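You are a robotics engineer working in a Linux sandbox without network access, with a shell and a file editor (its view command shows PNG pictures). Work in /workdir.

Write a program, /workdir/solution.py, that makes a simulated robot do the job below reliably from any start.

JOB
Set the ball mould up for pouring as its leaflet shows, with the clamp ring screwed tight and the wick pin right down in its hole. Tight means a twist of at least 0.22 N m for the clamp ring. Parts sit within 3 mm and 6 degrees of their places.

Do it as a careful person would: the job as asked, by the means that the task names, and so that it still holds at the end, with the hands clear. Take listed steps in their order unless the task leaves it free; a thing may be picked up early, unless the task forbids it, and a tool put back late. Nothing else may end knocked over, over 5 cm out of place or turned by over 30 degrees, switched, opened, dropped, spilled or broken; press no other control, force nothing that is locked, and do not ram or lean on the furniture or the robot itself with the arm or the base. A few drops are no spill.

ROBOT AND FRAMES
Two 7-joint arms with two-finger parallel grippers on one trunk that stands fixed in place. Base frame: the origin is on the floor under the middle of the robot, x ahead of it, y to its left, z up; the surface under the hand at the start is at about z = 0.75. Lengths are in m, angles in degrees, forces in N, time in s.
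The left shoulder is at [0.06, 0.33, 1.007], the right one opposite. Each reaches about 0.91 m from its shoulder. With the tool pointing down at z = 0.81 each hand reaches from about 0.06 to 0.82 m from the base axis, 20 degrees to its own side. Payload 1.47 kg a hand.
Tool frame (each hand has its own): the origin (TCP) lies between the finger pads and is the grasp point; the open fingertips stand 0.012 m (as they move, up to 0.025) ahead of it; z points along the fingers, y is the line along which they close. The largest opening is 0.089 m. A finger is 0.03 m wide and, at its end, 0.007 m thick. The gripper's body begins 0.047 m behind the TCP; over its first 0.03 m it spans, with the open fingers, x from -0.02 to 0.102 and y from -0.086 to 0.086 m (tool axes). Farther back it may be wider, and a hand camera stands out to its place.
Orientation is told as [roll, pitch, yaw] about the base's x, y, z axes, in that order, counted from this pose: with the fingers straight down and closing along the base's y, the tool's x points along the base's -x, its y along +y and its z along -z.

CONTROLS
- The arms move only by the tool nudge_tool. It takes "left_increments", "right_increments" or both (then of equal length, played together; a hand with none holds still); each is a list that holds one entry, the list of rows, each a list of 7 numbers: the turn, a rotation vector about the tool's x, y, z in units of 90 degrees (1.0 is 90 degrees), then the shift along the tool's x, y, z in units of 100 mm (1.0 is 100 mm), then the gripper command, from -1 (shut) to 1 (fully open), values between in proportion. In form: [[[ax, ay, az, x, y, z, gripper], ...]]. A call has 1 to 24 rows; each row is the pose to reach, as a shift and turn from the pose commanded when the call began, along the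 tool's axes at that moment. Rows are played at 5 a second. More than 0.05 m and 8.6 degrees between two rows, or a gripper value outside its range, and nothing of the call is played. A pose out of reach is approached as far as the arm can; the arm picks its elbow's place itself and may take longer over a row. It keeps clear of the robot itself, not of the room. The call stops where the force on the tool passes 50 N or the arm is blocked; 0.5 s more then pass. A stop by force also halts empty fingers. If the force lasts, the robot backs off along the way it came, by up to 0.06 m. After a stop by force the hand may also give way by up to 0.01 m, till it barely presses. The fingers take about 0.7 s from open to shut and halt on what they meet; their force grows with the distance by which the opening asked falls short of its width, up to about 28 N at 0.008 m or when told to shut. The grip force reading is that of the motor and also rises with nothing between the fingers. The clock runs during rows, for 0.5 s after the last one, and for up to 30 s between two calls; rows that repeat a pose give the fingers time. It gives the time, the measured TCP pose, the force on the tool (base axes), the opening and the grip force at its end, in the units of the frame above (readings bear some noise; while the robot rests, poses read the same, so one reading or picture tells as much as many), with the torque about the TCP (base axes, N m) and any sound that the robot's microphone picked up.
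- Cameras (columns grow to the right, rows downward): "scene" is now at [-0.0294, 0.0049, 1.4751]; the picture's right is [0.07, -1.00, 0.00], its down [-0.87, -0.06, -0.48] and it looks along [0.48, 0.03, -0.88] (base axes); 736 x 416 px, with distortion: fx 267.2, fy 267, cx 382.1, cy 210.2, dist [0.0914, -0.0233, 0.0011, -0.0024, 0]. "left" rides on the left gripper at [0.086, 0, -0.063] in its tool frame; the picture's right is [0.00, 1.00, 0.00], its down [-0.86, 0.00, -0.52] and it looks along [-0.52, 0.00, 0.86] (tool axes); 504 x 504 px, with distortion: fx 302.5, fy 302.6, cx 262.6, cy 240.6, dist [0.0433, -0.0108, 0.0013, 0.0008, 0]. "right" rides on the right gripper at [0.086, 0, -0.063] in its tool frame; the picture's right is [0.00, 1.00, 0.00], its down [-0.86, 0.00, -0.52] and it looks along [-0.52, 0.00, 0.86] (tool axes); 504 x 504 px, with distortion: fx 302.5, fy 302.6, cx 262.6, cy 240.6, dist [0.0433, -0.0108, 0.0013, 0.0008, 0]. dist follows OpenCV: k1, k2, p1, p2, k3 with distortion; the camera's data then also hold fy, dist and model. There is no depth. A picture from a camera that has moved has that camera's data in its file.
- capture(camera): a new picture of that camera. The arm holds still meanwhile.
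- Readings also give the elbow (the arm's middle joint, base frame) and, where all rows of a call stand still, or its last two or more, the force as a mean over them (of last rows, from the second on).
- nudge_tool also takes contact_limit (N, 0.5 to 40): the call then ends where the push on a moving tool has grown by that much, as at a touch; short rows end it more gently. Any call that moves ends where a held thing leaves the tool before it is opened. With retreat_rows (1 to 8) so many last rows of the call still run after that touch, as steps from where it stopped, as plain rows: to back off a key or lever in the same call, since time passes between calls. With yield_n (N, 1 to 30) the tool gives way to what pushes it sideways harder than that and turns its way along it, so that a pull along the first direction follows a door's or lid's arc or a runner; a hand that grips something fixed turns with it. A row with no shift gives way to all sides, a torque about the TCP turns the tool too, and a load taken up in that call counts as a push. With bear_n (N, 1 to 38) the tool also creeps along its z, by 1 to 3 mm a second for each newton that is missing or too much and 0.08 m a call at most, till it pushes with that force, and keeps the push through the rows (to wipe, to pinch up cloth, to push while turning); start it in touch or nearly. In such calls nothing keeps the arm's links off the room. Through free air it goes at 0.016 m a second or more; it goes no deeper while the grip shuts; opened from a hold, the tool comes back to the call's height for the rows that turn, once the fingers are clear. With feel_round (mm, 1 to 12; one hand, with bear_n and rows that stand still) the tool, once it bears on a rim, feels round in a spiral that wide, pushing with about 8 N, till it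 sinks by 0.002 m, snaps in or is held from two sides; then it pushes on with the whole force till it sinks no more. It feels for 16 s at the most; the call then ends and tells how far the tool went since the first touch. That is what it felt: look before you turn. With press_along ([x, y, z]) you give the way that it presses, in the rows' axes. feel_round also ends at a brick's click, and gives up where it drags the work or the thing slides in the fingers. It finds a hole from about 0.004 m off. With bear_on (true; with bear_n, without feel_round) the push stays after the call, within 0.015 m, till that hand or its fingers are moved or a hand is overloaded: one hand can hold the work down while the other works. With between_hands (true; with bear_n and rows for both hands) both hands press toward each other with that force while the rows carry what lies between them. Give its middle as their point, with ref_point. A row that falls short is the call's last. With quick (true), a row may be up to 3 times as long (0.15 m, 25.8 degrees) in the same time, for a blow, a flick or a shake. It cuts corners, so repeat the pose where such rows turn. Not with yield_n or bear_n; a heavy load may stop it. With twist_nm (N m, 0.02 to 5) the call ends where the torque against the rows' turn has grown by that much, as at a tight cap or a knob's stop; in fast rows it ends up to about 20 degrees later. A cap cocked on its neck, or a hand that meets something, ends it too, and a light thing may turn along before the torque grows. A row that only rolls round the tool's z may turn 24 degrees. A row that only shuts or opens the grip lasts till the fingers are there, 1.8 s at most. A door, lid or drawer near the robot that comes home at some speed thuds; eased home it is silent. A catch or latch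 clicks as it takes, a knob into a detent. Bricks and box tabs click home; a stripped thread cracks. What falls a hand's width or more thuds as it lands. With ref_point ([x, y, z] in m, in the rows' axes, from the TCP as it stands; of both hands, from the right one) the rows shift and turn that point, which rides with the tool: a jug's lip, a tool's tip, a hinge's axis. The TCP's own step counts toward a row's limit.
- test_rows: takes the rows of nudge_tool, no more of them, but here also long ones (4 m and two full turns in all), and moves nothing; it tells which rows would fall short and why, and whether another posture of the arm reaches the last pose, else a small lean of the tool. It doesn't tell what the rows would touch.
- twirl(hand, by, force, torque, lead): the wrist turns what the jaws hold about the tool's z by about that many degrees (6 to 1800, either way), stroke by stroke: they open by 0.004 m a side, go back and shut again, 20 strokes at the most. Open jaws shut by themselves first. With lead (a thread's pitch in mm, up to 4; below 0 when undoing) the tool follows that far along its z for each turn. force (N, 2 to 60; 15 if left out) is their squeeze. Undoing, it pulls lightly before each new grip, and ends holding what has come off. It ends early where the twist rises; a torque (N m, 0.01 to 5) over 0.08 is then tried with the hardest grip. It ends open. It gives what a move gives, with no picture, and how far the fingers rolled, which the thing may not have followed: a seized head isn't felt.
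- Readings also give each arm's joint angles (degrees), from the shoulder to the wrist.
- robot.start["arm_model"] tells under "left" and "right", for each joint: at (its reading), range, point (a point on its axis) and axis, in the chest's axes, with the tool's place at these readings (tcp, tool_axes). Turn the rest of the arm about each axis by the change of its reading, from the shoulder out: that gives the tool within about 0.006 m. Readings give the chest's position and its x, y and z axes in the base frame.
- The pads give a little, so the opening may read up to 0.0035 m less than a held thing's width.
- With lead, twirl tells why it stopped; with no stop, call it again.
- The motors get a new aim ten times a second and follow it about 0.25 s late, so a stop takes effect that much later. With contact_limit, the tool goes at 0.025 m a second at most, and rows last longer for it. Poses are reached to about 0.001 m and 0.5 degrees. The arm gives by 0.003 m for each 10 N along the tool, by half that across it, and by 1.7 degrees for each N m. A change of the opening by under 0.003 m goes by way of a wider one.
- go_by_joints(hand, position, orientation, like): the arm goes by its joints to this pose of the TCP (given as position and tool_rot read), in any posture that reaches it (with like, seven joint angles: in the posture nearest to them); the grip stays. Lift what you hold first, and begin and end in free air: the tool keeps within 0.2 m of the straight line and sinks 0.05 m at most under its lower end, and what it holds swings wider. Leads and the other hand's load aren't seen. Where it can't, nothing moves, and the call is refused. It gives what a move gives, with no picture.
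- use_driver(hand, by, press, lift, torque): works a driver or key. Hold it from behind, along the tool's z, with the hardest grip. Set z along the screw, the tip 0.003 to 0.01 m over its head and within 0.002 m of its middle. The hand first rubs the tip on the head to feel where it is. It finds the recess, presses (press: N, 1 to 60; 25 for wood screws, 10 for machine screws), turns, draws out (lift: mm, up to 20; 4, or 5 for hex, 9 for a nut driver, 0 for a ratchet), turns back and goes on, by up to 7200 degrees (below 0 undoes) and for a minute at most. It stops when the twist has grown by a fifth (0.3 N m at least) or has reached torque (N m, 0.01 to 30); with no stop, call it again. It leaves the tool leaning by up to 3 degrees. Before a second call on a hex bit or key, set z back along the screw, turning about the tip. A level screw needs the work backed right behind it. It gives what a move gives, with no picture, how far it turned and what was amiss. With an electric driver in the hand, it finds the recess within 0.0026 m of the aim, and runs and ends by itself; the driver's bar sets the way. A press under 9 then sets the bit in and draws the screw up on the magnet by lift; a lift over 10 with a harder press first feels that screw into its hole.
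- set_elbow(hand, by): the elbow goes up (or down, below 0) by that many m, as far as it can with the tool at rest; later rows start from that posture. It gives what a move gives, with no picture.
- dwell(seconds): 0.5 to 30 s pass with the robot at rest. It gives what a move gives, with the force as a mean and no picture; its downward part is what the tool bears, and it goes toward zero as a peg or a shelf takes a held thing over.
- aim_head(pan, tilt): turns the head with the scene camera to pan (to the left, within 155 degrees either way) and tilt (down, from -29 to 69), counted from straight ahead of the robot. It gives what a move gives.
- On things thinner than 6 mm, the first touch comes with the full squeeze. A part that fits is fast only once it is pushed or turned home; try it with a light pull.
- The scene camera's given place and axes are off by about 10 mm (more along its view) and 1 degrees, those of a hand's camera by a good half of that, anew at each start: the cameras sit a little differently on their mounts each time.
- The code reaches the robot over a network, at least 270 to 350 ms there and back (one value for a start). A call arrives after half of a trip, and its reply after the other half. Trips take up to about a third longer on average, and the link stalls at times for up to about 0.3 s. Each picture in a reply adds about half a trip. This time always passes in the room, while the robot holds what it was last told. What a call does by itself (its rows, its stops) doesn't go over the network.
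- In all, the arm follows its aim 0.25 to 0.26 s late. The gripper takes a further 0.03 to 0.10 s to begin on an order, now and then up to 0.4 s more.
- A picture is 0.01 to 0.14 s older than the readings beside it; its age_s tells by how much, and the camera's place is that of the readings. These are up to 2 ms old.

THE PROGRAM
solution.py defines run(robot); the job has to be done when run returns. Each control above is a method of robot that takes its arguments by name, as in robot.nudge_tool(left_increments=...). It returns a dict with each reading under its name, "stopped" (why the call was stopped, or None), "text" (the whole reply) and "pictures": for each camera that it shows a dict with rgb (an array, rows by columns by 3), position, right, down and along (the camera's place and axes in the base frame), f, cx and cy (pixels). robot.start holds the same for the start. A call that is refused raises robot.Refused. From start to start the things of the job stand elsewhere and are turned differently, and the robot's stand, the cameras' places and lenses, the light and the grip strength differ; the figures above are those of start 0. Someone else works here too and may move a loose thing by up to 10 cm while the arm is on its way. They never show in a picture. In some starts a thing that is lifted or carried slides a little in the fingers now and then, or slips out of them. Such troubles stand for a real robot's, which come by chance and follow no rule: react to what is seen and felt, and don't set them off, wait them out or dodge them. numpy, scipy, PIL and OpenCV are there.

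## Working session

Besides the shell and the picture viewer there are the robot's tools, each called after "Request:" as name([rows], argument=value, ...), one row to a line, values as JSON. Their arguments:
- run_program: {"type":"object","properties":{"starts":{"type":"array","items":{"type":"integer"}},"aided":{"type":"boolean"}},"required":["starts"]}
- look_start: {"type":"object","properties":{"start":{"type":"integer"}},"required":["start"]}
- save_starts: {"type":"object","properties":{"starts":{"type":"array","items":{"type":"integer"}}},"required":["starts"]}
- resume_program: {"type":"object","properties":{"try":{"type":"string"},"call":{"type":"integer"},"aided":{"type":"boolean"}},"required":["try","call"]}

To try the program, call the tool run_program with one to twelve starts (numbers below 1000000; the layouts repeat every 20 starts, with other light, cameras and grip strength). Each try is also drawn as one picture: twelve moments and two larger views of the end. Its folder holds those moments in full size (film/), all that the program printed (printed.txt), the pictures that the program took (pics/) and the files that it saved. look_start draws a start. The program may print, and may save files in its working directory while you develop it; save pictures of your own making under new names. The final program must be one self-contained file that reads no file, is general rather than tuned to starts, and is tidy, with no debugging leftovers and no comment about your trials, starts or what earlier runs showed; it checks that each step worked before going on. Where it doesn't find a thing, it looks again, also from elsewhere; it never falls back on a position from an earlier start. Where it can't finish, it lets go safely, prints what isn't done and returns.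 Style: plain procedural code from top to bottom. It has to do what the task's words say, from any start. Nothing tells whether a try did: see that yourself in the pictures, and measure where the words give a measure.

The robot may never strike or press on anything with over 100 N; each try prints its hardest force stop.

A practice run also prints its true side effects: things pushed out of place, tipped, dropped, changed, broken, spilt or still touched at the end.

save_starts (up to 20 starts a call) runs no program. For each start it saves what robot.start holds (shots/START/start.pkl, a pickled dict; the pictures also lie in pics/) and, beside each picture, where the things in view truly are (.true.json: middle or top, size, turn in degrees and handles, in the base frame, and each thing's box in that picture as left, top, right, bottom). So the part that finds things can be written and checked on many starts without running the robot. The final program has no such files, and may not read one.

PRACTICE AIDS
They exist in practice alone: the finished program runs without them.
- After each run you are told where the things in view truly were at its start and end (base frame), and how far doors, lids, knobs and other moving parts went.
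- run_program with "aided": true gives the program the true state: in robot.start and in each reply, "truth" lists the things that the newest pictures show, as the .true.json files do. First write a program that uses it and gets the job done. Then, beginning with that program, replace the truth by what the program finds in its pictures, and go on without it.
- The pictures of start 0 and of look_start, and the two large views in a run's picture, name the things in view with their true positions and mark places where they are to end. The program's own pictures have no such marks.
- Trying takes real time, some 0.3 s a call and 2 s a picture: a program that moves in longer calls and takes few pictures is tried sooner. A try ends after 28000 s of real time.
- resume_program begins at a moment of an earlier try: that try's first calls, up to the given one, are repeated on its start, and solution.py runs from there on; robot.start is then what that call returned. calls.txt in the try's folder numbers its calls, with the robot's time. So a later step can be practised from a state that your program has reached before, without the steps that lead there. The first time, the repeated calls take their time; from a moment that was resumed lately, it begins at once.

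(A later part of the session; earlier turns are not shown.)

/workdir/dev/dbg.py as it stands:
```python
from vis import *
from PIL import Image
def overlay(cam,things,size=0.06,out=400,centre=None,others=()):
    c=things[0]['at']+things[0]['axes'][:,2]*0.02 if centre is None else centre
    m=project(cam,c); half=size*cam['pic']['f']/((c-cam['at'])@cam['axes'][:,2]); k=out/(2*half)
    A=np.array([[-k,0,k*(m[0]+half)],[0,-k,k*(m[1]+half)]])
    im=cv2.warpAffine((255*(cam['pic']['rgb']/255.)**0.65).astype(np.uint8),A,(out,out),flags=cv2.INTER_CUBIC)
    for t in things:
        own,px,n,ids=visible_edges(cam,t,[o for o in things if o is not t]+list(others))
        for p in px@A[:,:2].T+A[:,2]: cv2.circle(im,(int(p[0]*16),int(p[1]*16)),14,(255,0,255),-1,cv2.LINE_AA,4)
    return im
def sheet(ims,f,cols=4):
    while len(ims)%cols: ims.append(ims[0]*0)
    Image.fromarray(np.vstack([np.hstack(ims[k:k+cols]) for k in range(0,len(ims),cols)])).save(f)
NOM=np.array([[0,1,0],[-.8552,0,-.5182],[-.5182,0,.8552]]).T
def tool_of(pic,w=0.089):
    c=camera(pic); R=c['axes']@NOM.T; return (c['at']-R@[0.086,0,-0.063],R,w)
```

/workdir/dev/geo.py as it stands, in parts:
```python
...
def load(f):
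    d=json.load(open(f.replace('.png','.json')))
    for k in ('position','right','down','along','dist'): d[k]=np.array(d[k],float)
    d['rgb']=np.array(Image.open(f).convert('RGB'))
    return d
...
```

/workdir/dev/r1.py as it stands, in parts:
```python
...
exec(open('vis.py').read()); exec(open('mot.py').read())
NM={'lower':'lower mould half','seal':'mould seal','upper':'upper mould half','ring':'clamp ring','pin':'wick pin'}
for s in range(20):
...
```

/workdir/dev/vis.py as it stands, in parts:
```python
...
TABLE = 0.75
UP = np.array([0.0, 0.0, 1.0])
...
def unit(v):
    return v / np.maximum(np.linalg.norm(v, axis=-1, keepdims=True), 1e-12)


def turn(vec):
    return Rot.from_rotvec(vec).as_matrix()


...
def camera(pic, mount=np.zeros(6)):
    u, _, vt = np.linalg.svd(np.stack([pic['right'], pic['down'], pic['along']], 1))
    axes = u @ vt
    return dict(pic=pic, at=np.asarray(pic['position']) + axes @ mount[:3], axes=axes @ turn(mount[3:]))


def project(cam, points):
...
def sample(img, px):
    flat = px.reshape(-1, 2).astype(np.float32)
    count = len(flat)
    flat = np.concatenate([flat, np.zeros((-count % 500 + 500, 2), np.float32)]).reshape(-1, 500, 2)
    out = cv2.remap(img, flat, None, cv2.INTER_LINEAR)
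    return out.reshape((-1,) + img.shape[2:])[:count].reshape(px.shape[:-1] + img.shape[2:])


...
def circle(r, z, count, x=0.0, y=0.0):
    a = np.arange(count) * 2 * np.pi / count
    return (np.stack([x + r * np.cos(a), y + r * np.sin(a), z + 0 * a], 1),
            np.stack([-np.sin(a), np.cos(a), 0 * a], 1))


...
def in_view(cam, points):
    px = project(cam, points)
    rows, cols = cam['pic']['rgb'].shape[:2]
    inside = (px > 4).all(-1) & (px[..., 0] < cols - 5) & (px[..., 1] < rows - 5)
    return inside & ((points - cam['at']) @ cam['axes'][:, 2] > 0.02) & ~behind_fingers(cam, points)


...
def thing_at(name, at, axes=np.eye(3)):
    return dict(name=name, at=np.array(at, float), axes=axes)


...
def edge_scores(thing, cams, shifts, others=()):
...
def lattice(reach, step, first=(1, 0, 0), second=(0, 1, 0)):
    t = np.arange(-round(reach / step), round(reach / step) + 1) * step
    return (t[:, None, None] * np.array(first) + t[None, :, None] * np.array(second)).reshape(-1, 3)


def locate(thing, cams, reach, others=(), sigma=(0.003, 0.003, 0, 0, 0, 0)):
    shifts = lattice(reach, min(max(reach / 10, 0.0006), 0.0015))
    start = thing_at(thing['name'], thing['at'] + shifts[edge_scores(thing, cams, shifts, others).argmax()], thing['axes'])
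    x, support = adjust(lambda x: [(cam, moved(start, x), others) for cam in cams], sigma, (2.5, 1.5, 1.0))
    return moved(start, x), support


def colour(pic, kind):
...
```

```bash
cd /workdir/dev; mkdir -p old; cp vis.py mot.py find.py old/
cat > find.py <<'E'


MAP_CELL, MAP_SIZE = 0.004, 240
LEAFLET_WIDTH, LEAFLET_HEIGHT, LEAFLET_LEAN = 0.42, 0.265, math.radians(20)
SURE = 0.42

PARTS = {
    'lower': dict(title='lower mould half', colour='metal', patches=[(8, 30), (15, 38), (21, 40)], middle=0.03, blob=(0.022,),
                  rests=[0.0], lies=[(0.0215, 79), (0.041, 180)],
                  width=0.052, height=0.041, hold=0.0235, entry=0.045, seat=0.023),
    'seal': dict(title='seal', colour='red', patches=[(24.3, 4)], middle=0.004, blob=(0.028, 0.02), holder='rest',
                 rests=[0.018, 0.0], lies=[],
                 width=0.052, height=0.005, hold=0.0, entry=0.064, seat=0.053),
    'upper': dict(title='upper mould half', colour='metal', patches=[(24, 8), (13, 47), (9, 40)], middle=0.022, blob=(0.022,),
                  rests=[0.0], lies=[(0.025, 105.5), (0.048, 180)],
                  width=0.052, height=0.048, hold=0.002, entry=0.064, seat=0.058),
    'ring': dict(title='clamp ring', colour='black', patches=[(26, 33), (28, 25)], middle=0.025, blob=(0.031, 0.018),
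                 rests=[0.0], lies=[(0.03, 90), (0.035, 180)],
                 width=0.060, height=0.035, hold=0.014, entry=0.067, seat=0.040),
    'pin': dict(title='wick pin', colour='yellow', patches=[(3, 87), (3, 94)], middle=0.09, blob=(0.005,), holder='block',
                rests=[0.008], lies=[(0.0015, 86.9)],
                width=0.012, height=0.098, hold=0.083, entry=0.106, seat=0.027),
}


def map_points(middle, z):
    t = (np.arange(MAP_SIZE) - MAP_SIZE / 2) * MAP_CELL
    x, y = np.meshgrid(middle[0] + t, middle[1] + t, indexing='ij')
    return np.stack([x, y, z + 0 * x], -1)


def share(cams, kind, points):
    """For each point: the views that see this colour there, and the views that see it at all."""
    hits, views = np.zeros(points.shape[:-1], np.float32), np.zeros(points.shape[:-1], np.float32)
    for cam in cams:
        seen = in_view(cam, points)
        hits += seen * sample(colour(cam['pic'], kind), project(cam, points))
        views += seen
    return hits, views


def fraction(cams, kind, points):
    hits, views = share(cams, kind, points)
    return hits / np.maximum(views, 1)


def disc(outer, inner=-1.0):
    t = np.arange(-math.ceil(outer / MAP_CELL), math.ceil(outer / MAP_CELL) + 1) * MAP_CELL
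    r = np.hypot(t[:, None], t)
    kernel = ((r <= outer) & (r > inner)).astype(np.float32)
    return kernel / kernel.sum()


def spot_stand(cam):
    points = map_points([0.55, 0.0], TABLE + 0.02)
    blue, table = (fraction([cam], kind, points) > 0.5 for kind in ('blue', 'table'))
    count, labels, stats, _ = cv2.connectedComponentsWithStats(blue.astype(np.uint8))
    best, found = 0.5, None
    for k in range(1, count):
        area = stats[k, 4] * MAP_CELL ** 2
        if 0.004 < area < 0.016:
            blob = (labels == k).astype(np.uint8)
            around = cv2.dilate(blob, np.ones((11, 11), np.uint8)) > cv2.dilate(blob, np.ones((5, 5), np.uint8))
            merit = table[around].mean() * min(area / 0.007, 1)
            if merit > best:
                best, found = merit, points[blob > 0].mean(0) - UP * 0.02
    return found


def find_leaflets(cams, middle):
    points = map_points(middle, TABLE + 0.002)
    table, paper = fraction(cams, 'table', points), fraction(cams, 'paper', points)
    t = np.arange(MAP_SIZE) - MAP_SIZE / 2
    leaflets = []
    for _ in range(2):
        best, found = 0.15, None
        for yaw in np.radians(np.arange(-90, 90, 1.5)):
            axes = turn(UP * yaw)
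            cells = (t[:, None, None] * axes[:2, 0] + t[:, None] * axes[:2, 1] + MAP_SIZE / 2)[..., ::-1]
            near, far = sample(table, cells), sample(paper, cells)
            deep = cv2.blur(np.roll(far, -8, 0), (1, 13))
            edge = np.roll(near, 2, 0) * (far + np.roll(far, -1, 0)) / 2 * np.minimum(deep / 0.4, 1) - 0.3 * np.roll(far, 1, 0)
            merit = cv2.blur(edge, (round(LEAFLET_WIDTH / MAP_CELL), 1), borderType=cv2.BORDER_CONSTANT) * (t[:, None] > 0)
            if merit.max() > best:
                i, j = np.unravel_index(merit.argmax(), merit.shape)
                best, found = merit.max(), thing_at('leaflet', middle + axes @ [t[i] - 1, t[j], 0] * MAP_CELL, axes)
        if found is None:
            break
        found['merit'] = best
        leaflets.append(found)
        table[under_leaflet(found, points, 0.03)] = 0
    return leaflets


def under_leaflet(leaflet, points, margin):
    q = (points - leaflet['at']) @ leaflet['axes']
    return (q[..., 0] > -margin) & (abs(q[..., 1]) < LEAFLET_WIDTH / 2 + margin)


def leaflet_points(leaflet):
    y, z = np.meshgrid(np.linspace(-0.5, 0.5, 29) * LEAFLET_WIDTH, np.linspace(0, LEAFLET_HEIGHT, 18))
    return leaflet['at'] + np.stack([z * math.tan(LEAFLET_LEAN), y, z], -1).reshape(-1, 3) @ leaflet['axes'].T


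def find_clutter(cams, middle, leaflets, known):
    """Points that may belong to other things on the table: no view sees the table through them."""
    ground = map_points(middle, TABLE)
    hits, views = share(cams, 'table', ground)
    free = cv2.morphologyEx((hits > 0.6).astype(np.uint8), cv2.MORPH_OPEN, np.ones((2, 2), np.uint8))
    _, labels, stats, _ = cv2.connectedComponentsWithStats(free)
    top = np.argwhere(labels == 1 + stats[1:, 4].argmax())[:, ::-1].astype(np.int32)
    on_table = cv2.erode(cv2.fillConvexPoly(np.zeros_like(free), cv2.convexHull(top), 1), np.ones((7, 7), np.uint8))
    blocked = (on_table > free) & (views > 0)
    for leaflet in leaflets:
        blocked &= ~under_leaflet(leaflet, ground, 0.015)
    for thing in known:
        blocked &= np.linalg.norm(ground[..., :2] - thing['at'][:2], axis=-1) > (0.07 if thing['name'] == 'stand' else 0.048)
    blocked = cv2.morphologyEx(blocked.astype(np.uint8), cv2.MORPH_OPEN, np.ones((3, 3), np.uint8)) > 0
    points = ground[::2, ::2][blocked[::2, ::2]]
    cloud = [points + UP * 0.015]
    for z in (0.035, 0.06, 0.085, 0.11):
        points = points[share(cams, 'table', points + UP * z)[0] < 0.6]
        cloud.append(points + UP * z)
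    return np.concatenate(cloud)


def resting(name, lying=False):
    """The ways a part can rest: (height of its foot's middle above the table, axes)."""
    if not lying:
        return [(z, np.eye(3)) for z in PARTS[name]['rests']]
    return [(z, turn(UP * yaw) @ turn(np.array([0, math.radians(tilt), 0])))
            for z, tilt in PARTS[name]['lies'] for yaw in np.radians(np.arange(0, 360, 15) if tilt < 170 else [0])]


def holder(thing):
    name = PARTS[thing['name']].get('holder')
    on_it = name and abs(thing['at'][2] - TABLE - PARTS[thing['name']]['rests'][0]) < 0.004 and thing['axes'][2, 2] > 0.95
    return [thing_at(name, [*thing['at'][:2], TABLE])] if on_it else []


def coloured(thing, cams):
    part = PARTS[thing['name']]
    points = np.concatenate([circle(r, z, 16)[0] for r, z in part['patches']]) / 1000
    hits, views = share(cams, part['colour'], thing['at'] + points @ thing['axes'].T)
    return min(2 * hits.sum() / max(views.sum(), 8), 1.0)


def middle_of(thing):
    return thing['at'] + thing['axes'][:, 2] * PARTS[thing['name']]['middle']


def best_views(cams, point, count):
    around = point + circle(0.03, 0, 8)[0]
    merit = [in_view(cam, around).mean() * unit(cam['at'] - point)[2] ** 2 / np.linalg.norm(cam['at'] - point) ** 0.5
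             * (in_view(cam, around).mean() > 0.6) for cam in cams]
    return [cams[k] for k in np.argsort(merit)[::-1][:count] if merit[k] > 0]


def settle(thing, cams, reach):
    lying = abs(thing['axes'][2, 2]) < 0.9
    sigma = (0.003, 0.003, 0, 0, 0, 0.2 * lying)
    if thing['name'] == 'pin' and not lying:
        sigma = (0.003, 0.003, 0, 0.01, 0.01, 0)
    thing, support = locate(thing, cams, reach, holder(thing), sigma)
    return thing, support * coloured(thing, cams)


def find_part(name, cams, middle, taken=(), lying=False):
    part, poses = PARTS[name], resting(name, lying)
    heights = sorted({round(z + axes[2, 2] * part['middle'], 3) for z, axes in poses})
    beside = cv2.filter2D(fraction(cams, 'table', map_points(middle, TABLE)), -1, disc(0.075, 0.05))
    tried = []
    for height in heights:
        points = map_points(middle, TABLE + height)
        blob = cv2.filter2D(fraction(cams, part['colour'], points), -1, disc(*part['blob'])) * np.clip(beside / 0.45, 0, 1) ** 2
        for spot in taken:
            blob[np.linalg.norm(points[..., :2] - spot[:2], axis=-1) < 0.04] = 0
        for _ in range(6):
            spot = points[np.unravel_index(blob.argmax(), blob.shape)]
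            if blob.max() < 0.15:
                break
            blob[np.linalg.norm(points - spot, axis=-1) < 0.035] = 0
            views = best_views(cams, spot, 3)
            for z, axes in poses:
                if views and round(z + axes[2, 2] * part['middle'], 3) == height:
                    thing = thing_at(name, spot - axes[:, 2] * part['middle'], axes)
                    shifts = lattice(0.02, 0.002)
                    scores = edge_scores(thing, views, shifts, holder(thing))
                    thing['at'] += shifts[scores.argmax()]
                    tried.append((scores.max() * coloured(thing, views), thing, views))
    best, found = 0.0, None
    for _, thing, views in sorted(tried, key=lambda entry: -entry[0])[:3]:
        thing, merit = settle(thing, views, 0.002)
        if merit > best:
            best, found = merit, thing
    return found, best
E
cat > t7.py <<'E'
import pickle,time
from dbg import *
exec(open('find.py').read())
np.set_printoptions(suppress=True,linewidth=170,precision=2)
M=pickle.load(open('mounts.pkl','rb'))
NM={'lower':'lower mould half','upper':'upper mould half','seal':'mould seal','ring':'clamp ring','pin':'wick pin'}
ims=[]
for s in (0,1,6,9):
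    d=pickle.load(open(f'../runs/005_start{s}/log.pkl','rb')); T={t['name']:t for t in d['truth']}
    for L in d['log'][1:]: L['pic']['tool']=tool_of(L['pic'])
    cams=[camera(L['pic'],M[s,L['hand']]) for L in d['log'] if L['tag']=='survey']
    allc=[camera(L['pic'],M[s,L['hand']]) for L in d['log'] if L['tag'] in('survey','cal')]
    mid=d['stand']*[1,1,0]+[0,0,0.75]
    print(s,len(cams),len(allc),[c['at'].round(2) for c in cams])
    t0=time.time(); lf=find_leaflets(allc,mid); print(s,'leaflet',[(l['at']*1e3,np.degrees(np.arctan2(l['axes'][1,0],l['axes'][0,0])).round(),l['merit']) for l in lf],time.time()-t0)
    known=[thing_at('stand',mid)]
    for n in PARTS:
        t0=time.time(); t,m=find_part(n,allc,mid,[mid]); t1=time.time()-t0; known.append(t)
        print('   ',n,(t['at']-T[NM[n]]['centre'])[:2]*1e3,t['at'][2],'%.2f %.1fs'%(m,t1))
    cl=find_clutter(allc,mid,lf,known); print(len(cl))
    hits,views=share(allc,'table',map_points(mid,TABLE))
    im=np.dstack([(hits>0.6)*40,(hits>0.6)*100+(views>0)*30,(views>0)*30]).astype(np.uint8)
    for p in np.concatenate([cl]+[leaflet_points(l) for l in lf]):
        i,j=np.round((p-mid)[:2]/MAP_CELL+120).astype(int)
        if 0<=i<239 and 0<=j<239: im[i:i+2,j:j+2]=(min(255,(p[2]-.75)*2300),50,200)
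    ims.append(cv2.resize(im[::-1,::-1],(420,420),interpolation=0))
sheet(ims,'../v/a.png')
E
python3 t7.py
```

```text
0 4 14 [array([0.44, 0.16, 1.11]), array([0.29, 0.16, 1.11]), array([ 0.44, -0.11,  1.1 ]), array([ 0.3 , -0.11,  1.11])]
0 leaflet [(array([557.96,  92.86, 750.  ]), np.float64(6.0), np.float32(0.8068754)), (array([593.2 , 494.76, 750.  ]), np.float64(0.0), np.float32(0.15464053))] 2.808865785598755
    lower [-0.97 -0.06] 0.75 0.77 2.6s
    seal [-0.96 -0.55] 0.768 0.60 3.1s
    upper [ 82.92 121.  ] 0.75 0.26 2.2s
    ring [0.7  0.22] 0.75 0.78 2.0s
    pin [ 1.04 -0.47] 0.758 0.84 2.0s
702
1 4 14 [array([0.54, 0.1 , 1.11]), array([0.39, 0.1 , 1.11]), array([ 0.54, -0.16,  1.11]), array([ 0.39, -0.16,  1.11])]
1 leaflet [(array([696.11, -23.68, 750.  ]), np.float64(12.0), np.float32(0.79474336)), (array([694.09, 431.52, 750.  ]), np.float64(0.0), np.float32(0.17455927))] 3.686676025390625
    lower [ 1.61 -0.17] 0.75 0.69 2.8s
    seal [-0.73  0.07] 0.768 0.59 3.9s
    upper [-91.3  106.67] 0.75 0.35 2.4s
    ring [0.31 0.46] 0.75 0.57 2.5s
    pin [-0.5 -0.9] 0.758 0.85 2.3s
824
6 4 14 [array([ 0.66, -0.07,  1.  ]), array([0.49, 0.12, 1.1 ]), array([0.64, 0.05, 0.99]), array([ 0.48, -0.14,  1.08])]
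6 leaflet [(array([810.58, -88.61, 750.  ]), np.float64(-57.0), np.float32(0.8285534)), (array([976.01, 168.69, 750.  ]), np.float64(44.0), np.float32(0.22428182))] 3.0825064182281494
    lower [-0.23 -0.35] 0.75 0.52 3.1s
    seal [1.14 1.04] 0.768 0.66 3.5s
    upper [  15.24 -101.34] 0.75 0.26 2.8s
    ring [-1.39 -0.52] 0.75 0.62 2.2s
    pin [-0.86 -0.82] 0.758 0.76 2.2s
913
9 4 14 [array([0.44, 0.15, 1.1 ]), array([0.29, 0.15, 1.1 ]), array([ 0.44, -0.11,  1.09]), array([ 0.29, -0.11,  1.09])]
9 leaflet [(array([557.32, 115.3 , 750.  ]), np.float64(-4.0), np.float32(0.7965261)), (array([593.76, 498.83, 750.  ]), np.float64(0.0), np.float32(0.29034021))] 3.3018574714660645
    lower [-0.22  0.58] 0.75 0.57 3.6s
    seal [-3.49 -1.85] 0.75 0.47 4.7s
    upper [ 0.63 -0.25] 0.75 0.62 2.7s
    ring [-0.42  0.41] 0.75 0.71 2.2s
    pin [0.53 0.39] 0.758 0.85 2.3s
1410
```

View /workdir/v/a.png

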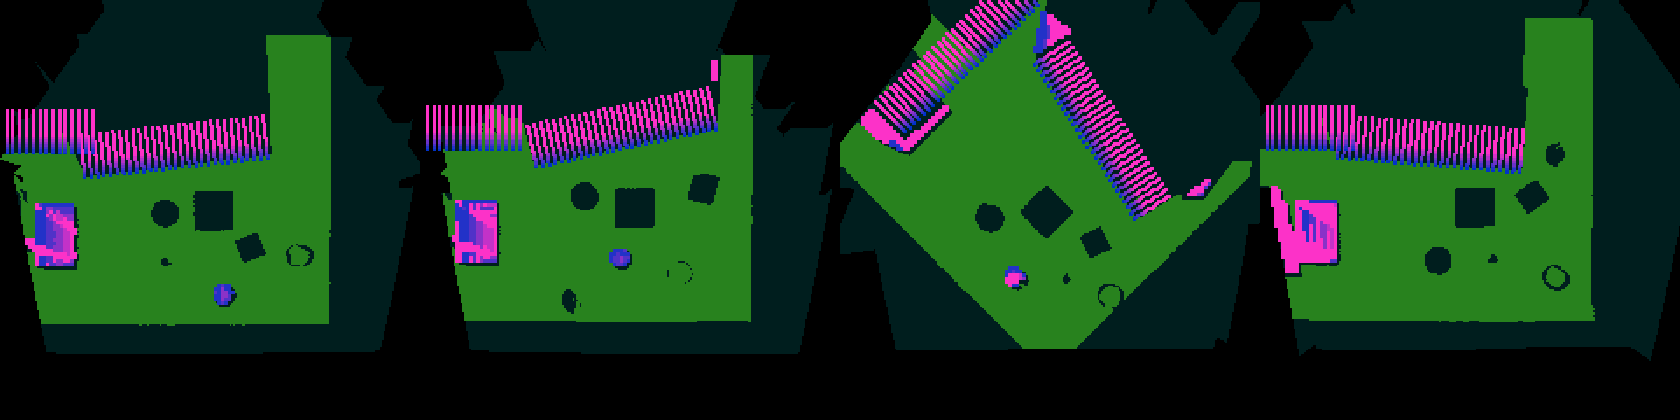

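```bash
cd /workdir/dev; cat > t8.py <<'E'
import pickle,time
from dbg import *
exec(open('find.py').read())
np.set_printoptions(suppress=True,linewidth=170,precision=2)
M=pickle.load(open('mounts.pkl','rb'))
NM={'lower':'lower mould half','upper':'upper mould half'}
ims=[]
for s in (0,1,6,9):
    d=pickle.load(open(f'../runs/005_start{s}/log.pkl','rb')); T={t['name']:t for t in d['truth']}
    for L in d['log'][1:]: L['pic']['tool']=tool_of(L['pic'])
    allc=[camera(L['pic'],M[s,L['hand']]) for L in d['log'] if L['tag'] in('survey','cal')]
    mid=d['stand']*[1,1,0]+[0,0,0.75]
    for n in NM:
        p=np.array([*T[NM[n]]['centre'][:2],0.75]); t=thing_at(n,p); v=best_views(allc,p+UP*0.025,3)
        pts=map_points(mid,TABLE+PARTS[n]['middle']); blob=cv2.filter2D(fraction(allc,'metal',pts),-1,disc(0.022))
        i,j=np.round((p-mid)[:2]/MAP_CELL+120).astype(int)
        t2,m=settle(t,v,0.003)
        print(s,n,'blob',blob[i,j],'edge',edge_scores(t2,v,np.zeros((1,3))),'merit',m,'col',coloured(t2,v),(t2['at']-p)*1e3,[c['at'].round(2) for c in v])
        if n=='upper':
            for c in v: ims.append(overlay(c,[],0.06,280,centre=p+UP*0.02))
sheet(ims,'../v/a.png',6)
E
python3 t8.py
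```

```text
0 lower blob 0.96900314 edge [0.82] merit 0.7657531493064904 col 1.0 [-0.97 -0.06  0.  ] [array([0.29, 0.16, 1.11]), array([0.44, 0.16, 1.11]), array([0.27, 0.03, 0.93])]
0 upper blob 0.7999188 edge [0.8] merit 0.6787999556183214 col 1.0 [0.98 0.11 0.  ] [array([ 0.3 , -0.11,  1.11]), array([0.29, 0.16, 1.11]), array([0.49, 0.14, 0.97])]
1 lower blob 0.97056216 edge [0.79] merit 0.6985502409899714 col 1.0 [ 1.61 -0.17  0.  ] [array([0.39, 0.1 , 1.11])]
1 upper blob 0.8769406 edge [0.73] merit 0.5408431316760292 col 1.0 [ 0.98 -0.13  0.  ] [array([ 0.37, -0.02,  0.93]), array([ 0.37, -0.03,  0.93]), array([0.48, 0.07, 0.99])]
6 lower blob 0.99999994 edge [0.76] merit 0.5209196016362603 col 1.0 [-0.26 -0.35  0.  ] [array([ 0.48, -0.14,  1.08]), array([ 0.48, -0.01,  0.91]), array([ 0.48, -0.01,  0.93])]
6 upper blob 0.8809778 edge [0.81] merit 0.5088839897520891 col 1.0 [-0.13  1.7   0.  ] [array([0.49, 0.12, 1.1 ]), array([ 0.48, -0.14,  1.08]), array([ 0.66, -0.07,  1.  ])]
9 lower blob 0.9798104 edge [0.74] merit 0.5623538030907186 col 1.0 [-0.22  0.58  0.  ] [array([ 0.38, -0.07,  0.97]), array([0.28, 0.02, 0.92]), array([0.28, 0.03, 0.92])]
9 upper blob 0.68973047 edge [0.74] merit 0.6177612963767039 col 1.0 [ 0.63 -0.25  0.  ] [array([ 0.44, -0.11,  1.09]), array([ 0.29, -0.11,  1.09]), array([0.41, 0.02, 0.98])]
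```

View /workdir/v/a.png

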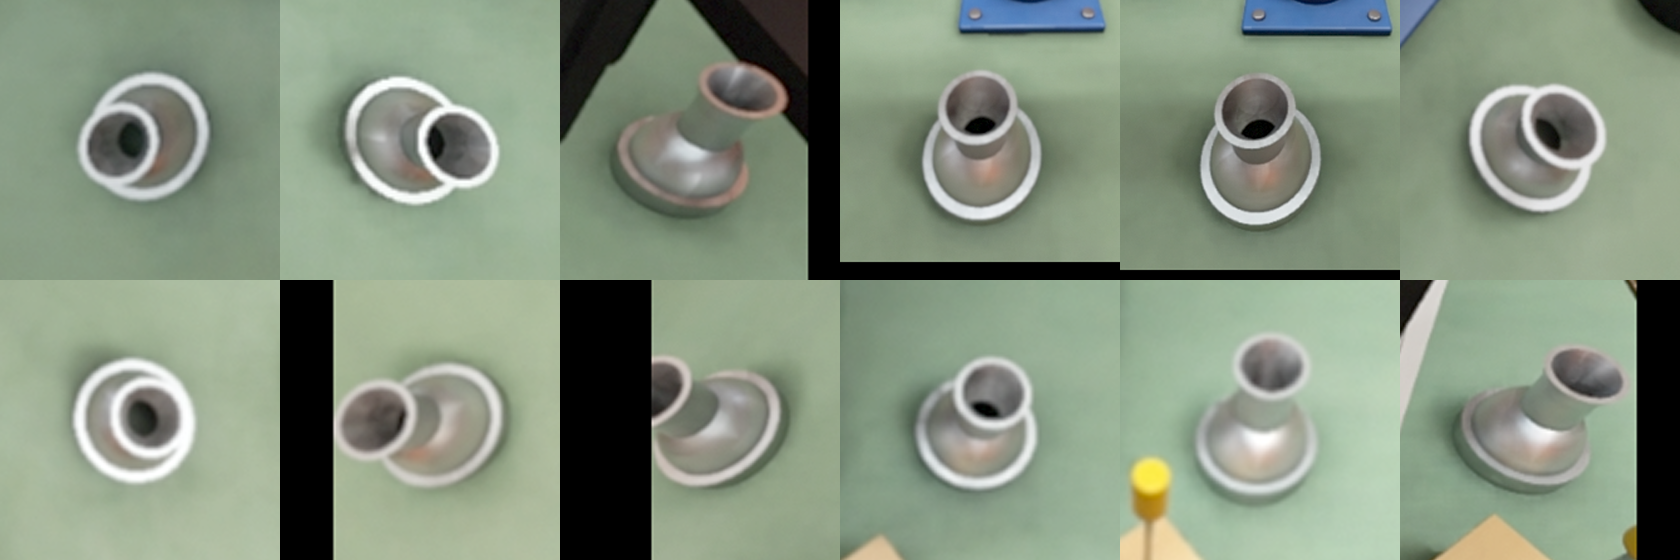

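```bash
cd /workdir/dev; python3 - <<'E'
s=open('find.py').read()
a=s.index("def coloured"); b=s.index("def middle_of")
s=s[:a]+'''def coloured(thing, cams):
    """How well the colours agree with the part being there, from 0 to 1."""
    part = PARTS[thing['name']]
    checks = [(part['colour'], part['patches'])]
    if thing['name'] == 'seal' and thing['at'][2] < TABLE + 0.03:
        checks.append(('wood' if holder(thing) else 'table', [(8, 2), (14, 2)]))
    agreement = 1.0
    for kind, patches in checks:
        points = np.concatenate([circle(r, z, 16)[0] for r, z in patches]) / 1000
        hits, views = share(cams, kind, thing['at'] + points @ thing['axes'].T)
        agreement *= min(2 * hits.sum() / max(views.sum(), 8), 1.0)
    return agreement


'''+s[b:]
s=s.replace("""        blob = cv2.filter2D(fraction(cams, part['colour'], points), -1, disc(*part['blob'])) * np.clip(beside / 0.45, 0, 1) ** 2
""","""        tint = fraction(cams, part['colour'], points)
        blob = cv2.filter2D(tint, -1, disc(*part['blob'])) - cv2.filter2D(tint, -1, disc(0.065, 0.045))
        blob *= np.clip(beside / 0.4, 0, 1) ** 2
        for leaflet in leaflets:
            blob[under_leaflet(leaflet, points, 0.0)] *= 0.3
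""").replace("def find_part(name, cams, middle, taken=(), lying=False):","def find_part(name, cams, middle, taken=(), leaflets=(), lying=False):")
open('find.py','w').write(s)
E
sed -i 's/find_part(n,allc,mid,\[mid\])/find_part(n,allc,mid,[mid],lf)/' t7.py; python3 t7.py | grep -v "array(\[0"
```

```text
0 leaflet [(array([557.96,  92.86, 750.  ]), np.float64(6.0), np.float32(0.8068754)), (array([593.2 , 494.76, 750.  ]), np.float64(0.0), np.float32(0.15464053))] 3.069474697113037
    lower [-0.97 -0.06] 0.75 0.77 2.8s
    seal [-0.96 -0.55] 0.768 0.60 3.5s
    upper [0.98 0.11] 0.75 0.68 2.5s
    ring [0.7  0.22] 0.75 0.78 2.2s
    pin [ 1.04 -0.47] 0.758 0.84 2.1s
656
1 leaflet [(array([696.11, -23.68, 750.  ]), np.float64(12.0), np.float32(0.79474336)), (array([694.09, 431.52, 750.  ]), np.float64(0.0), np.float32(0.17455927))] 2.972247838973999
    lower [ 1.61 -0.17] 0.75 0.69 2.6s
    seal [-0.73  0.07] 0.768 0.59 3.8s
    upper [ 0.98 -0.14] 0.75 0.55 2.8s
    ring [0.31 0.46] 0.75 0.57 2.6s
    pin [-0.5 -0.9] 0.758 0.85 2.2s
783
6 leaflet [(array([810.58, -88.61, 750.  ]), np.float64(-57.0), np.float32(0.8285534)), (array([976.01, 168.69, 750.  ]), np.float64(44.0), np.float32(0.22428182))] 2.9359755516052246
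    lower [-0.23 -0.35] 0.75 0.52 2.8s
    seal [1.14 1.04] 0.768 0.66 3.6s
    upper [-0.14  1.7 ] 0.75 0.52 2.8s
    ring [-1.39 -0.52] 0.75 0.62 2.0s
    pin [-0.86 -0.82] 0.758 0.76 2.6s
829
9 leaflet [(array([557.32, 115.3 , 750.  ]), np.float64(-4.0), np.float32(0.7965261)), (array([593.76, 498.83, 750.  ]), np.float64(0.0), np.float32(0.29034021))] 3.5615224838256836
    lower [-0.22  0.58] 0.75 0.57 2.5s
    seal [0.11 0.26] 0.768 0.47 3.5s
    upper [ 0.63 -0.25] 0.75 0.62 2.4s
    ring [-0.42  0.41] 0.75 0.71 2.2s
    pin [0.53 0.39] 0.758 0.85 2.2s
1410
```

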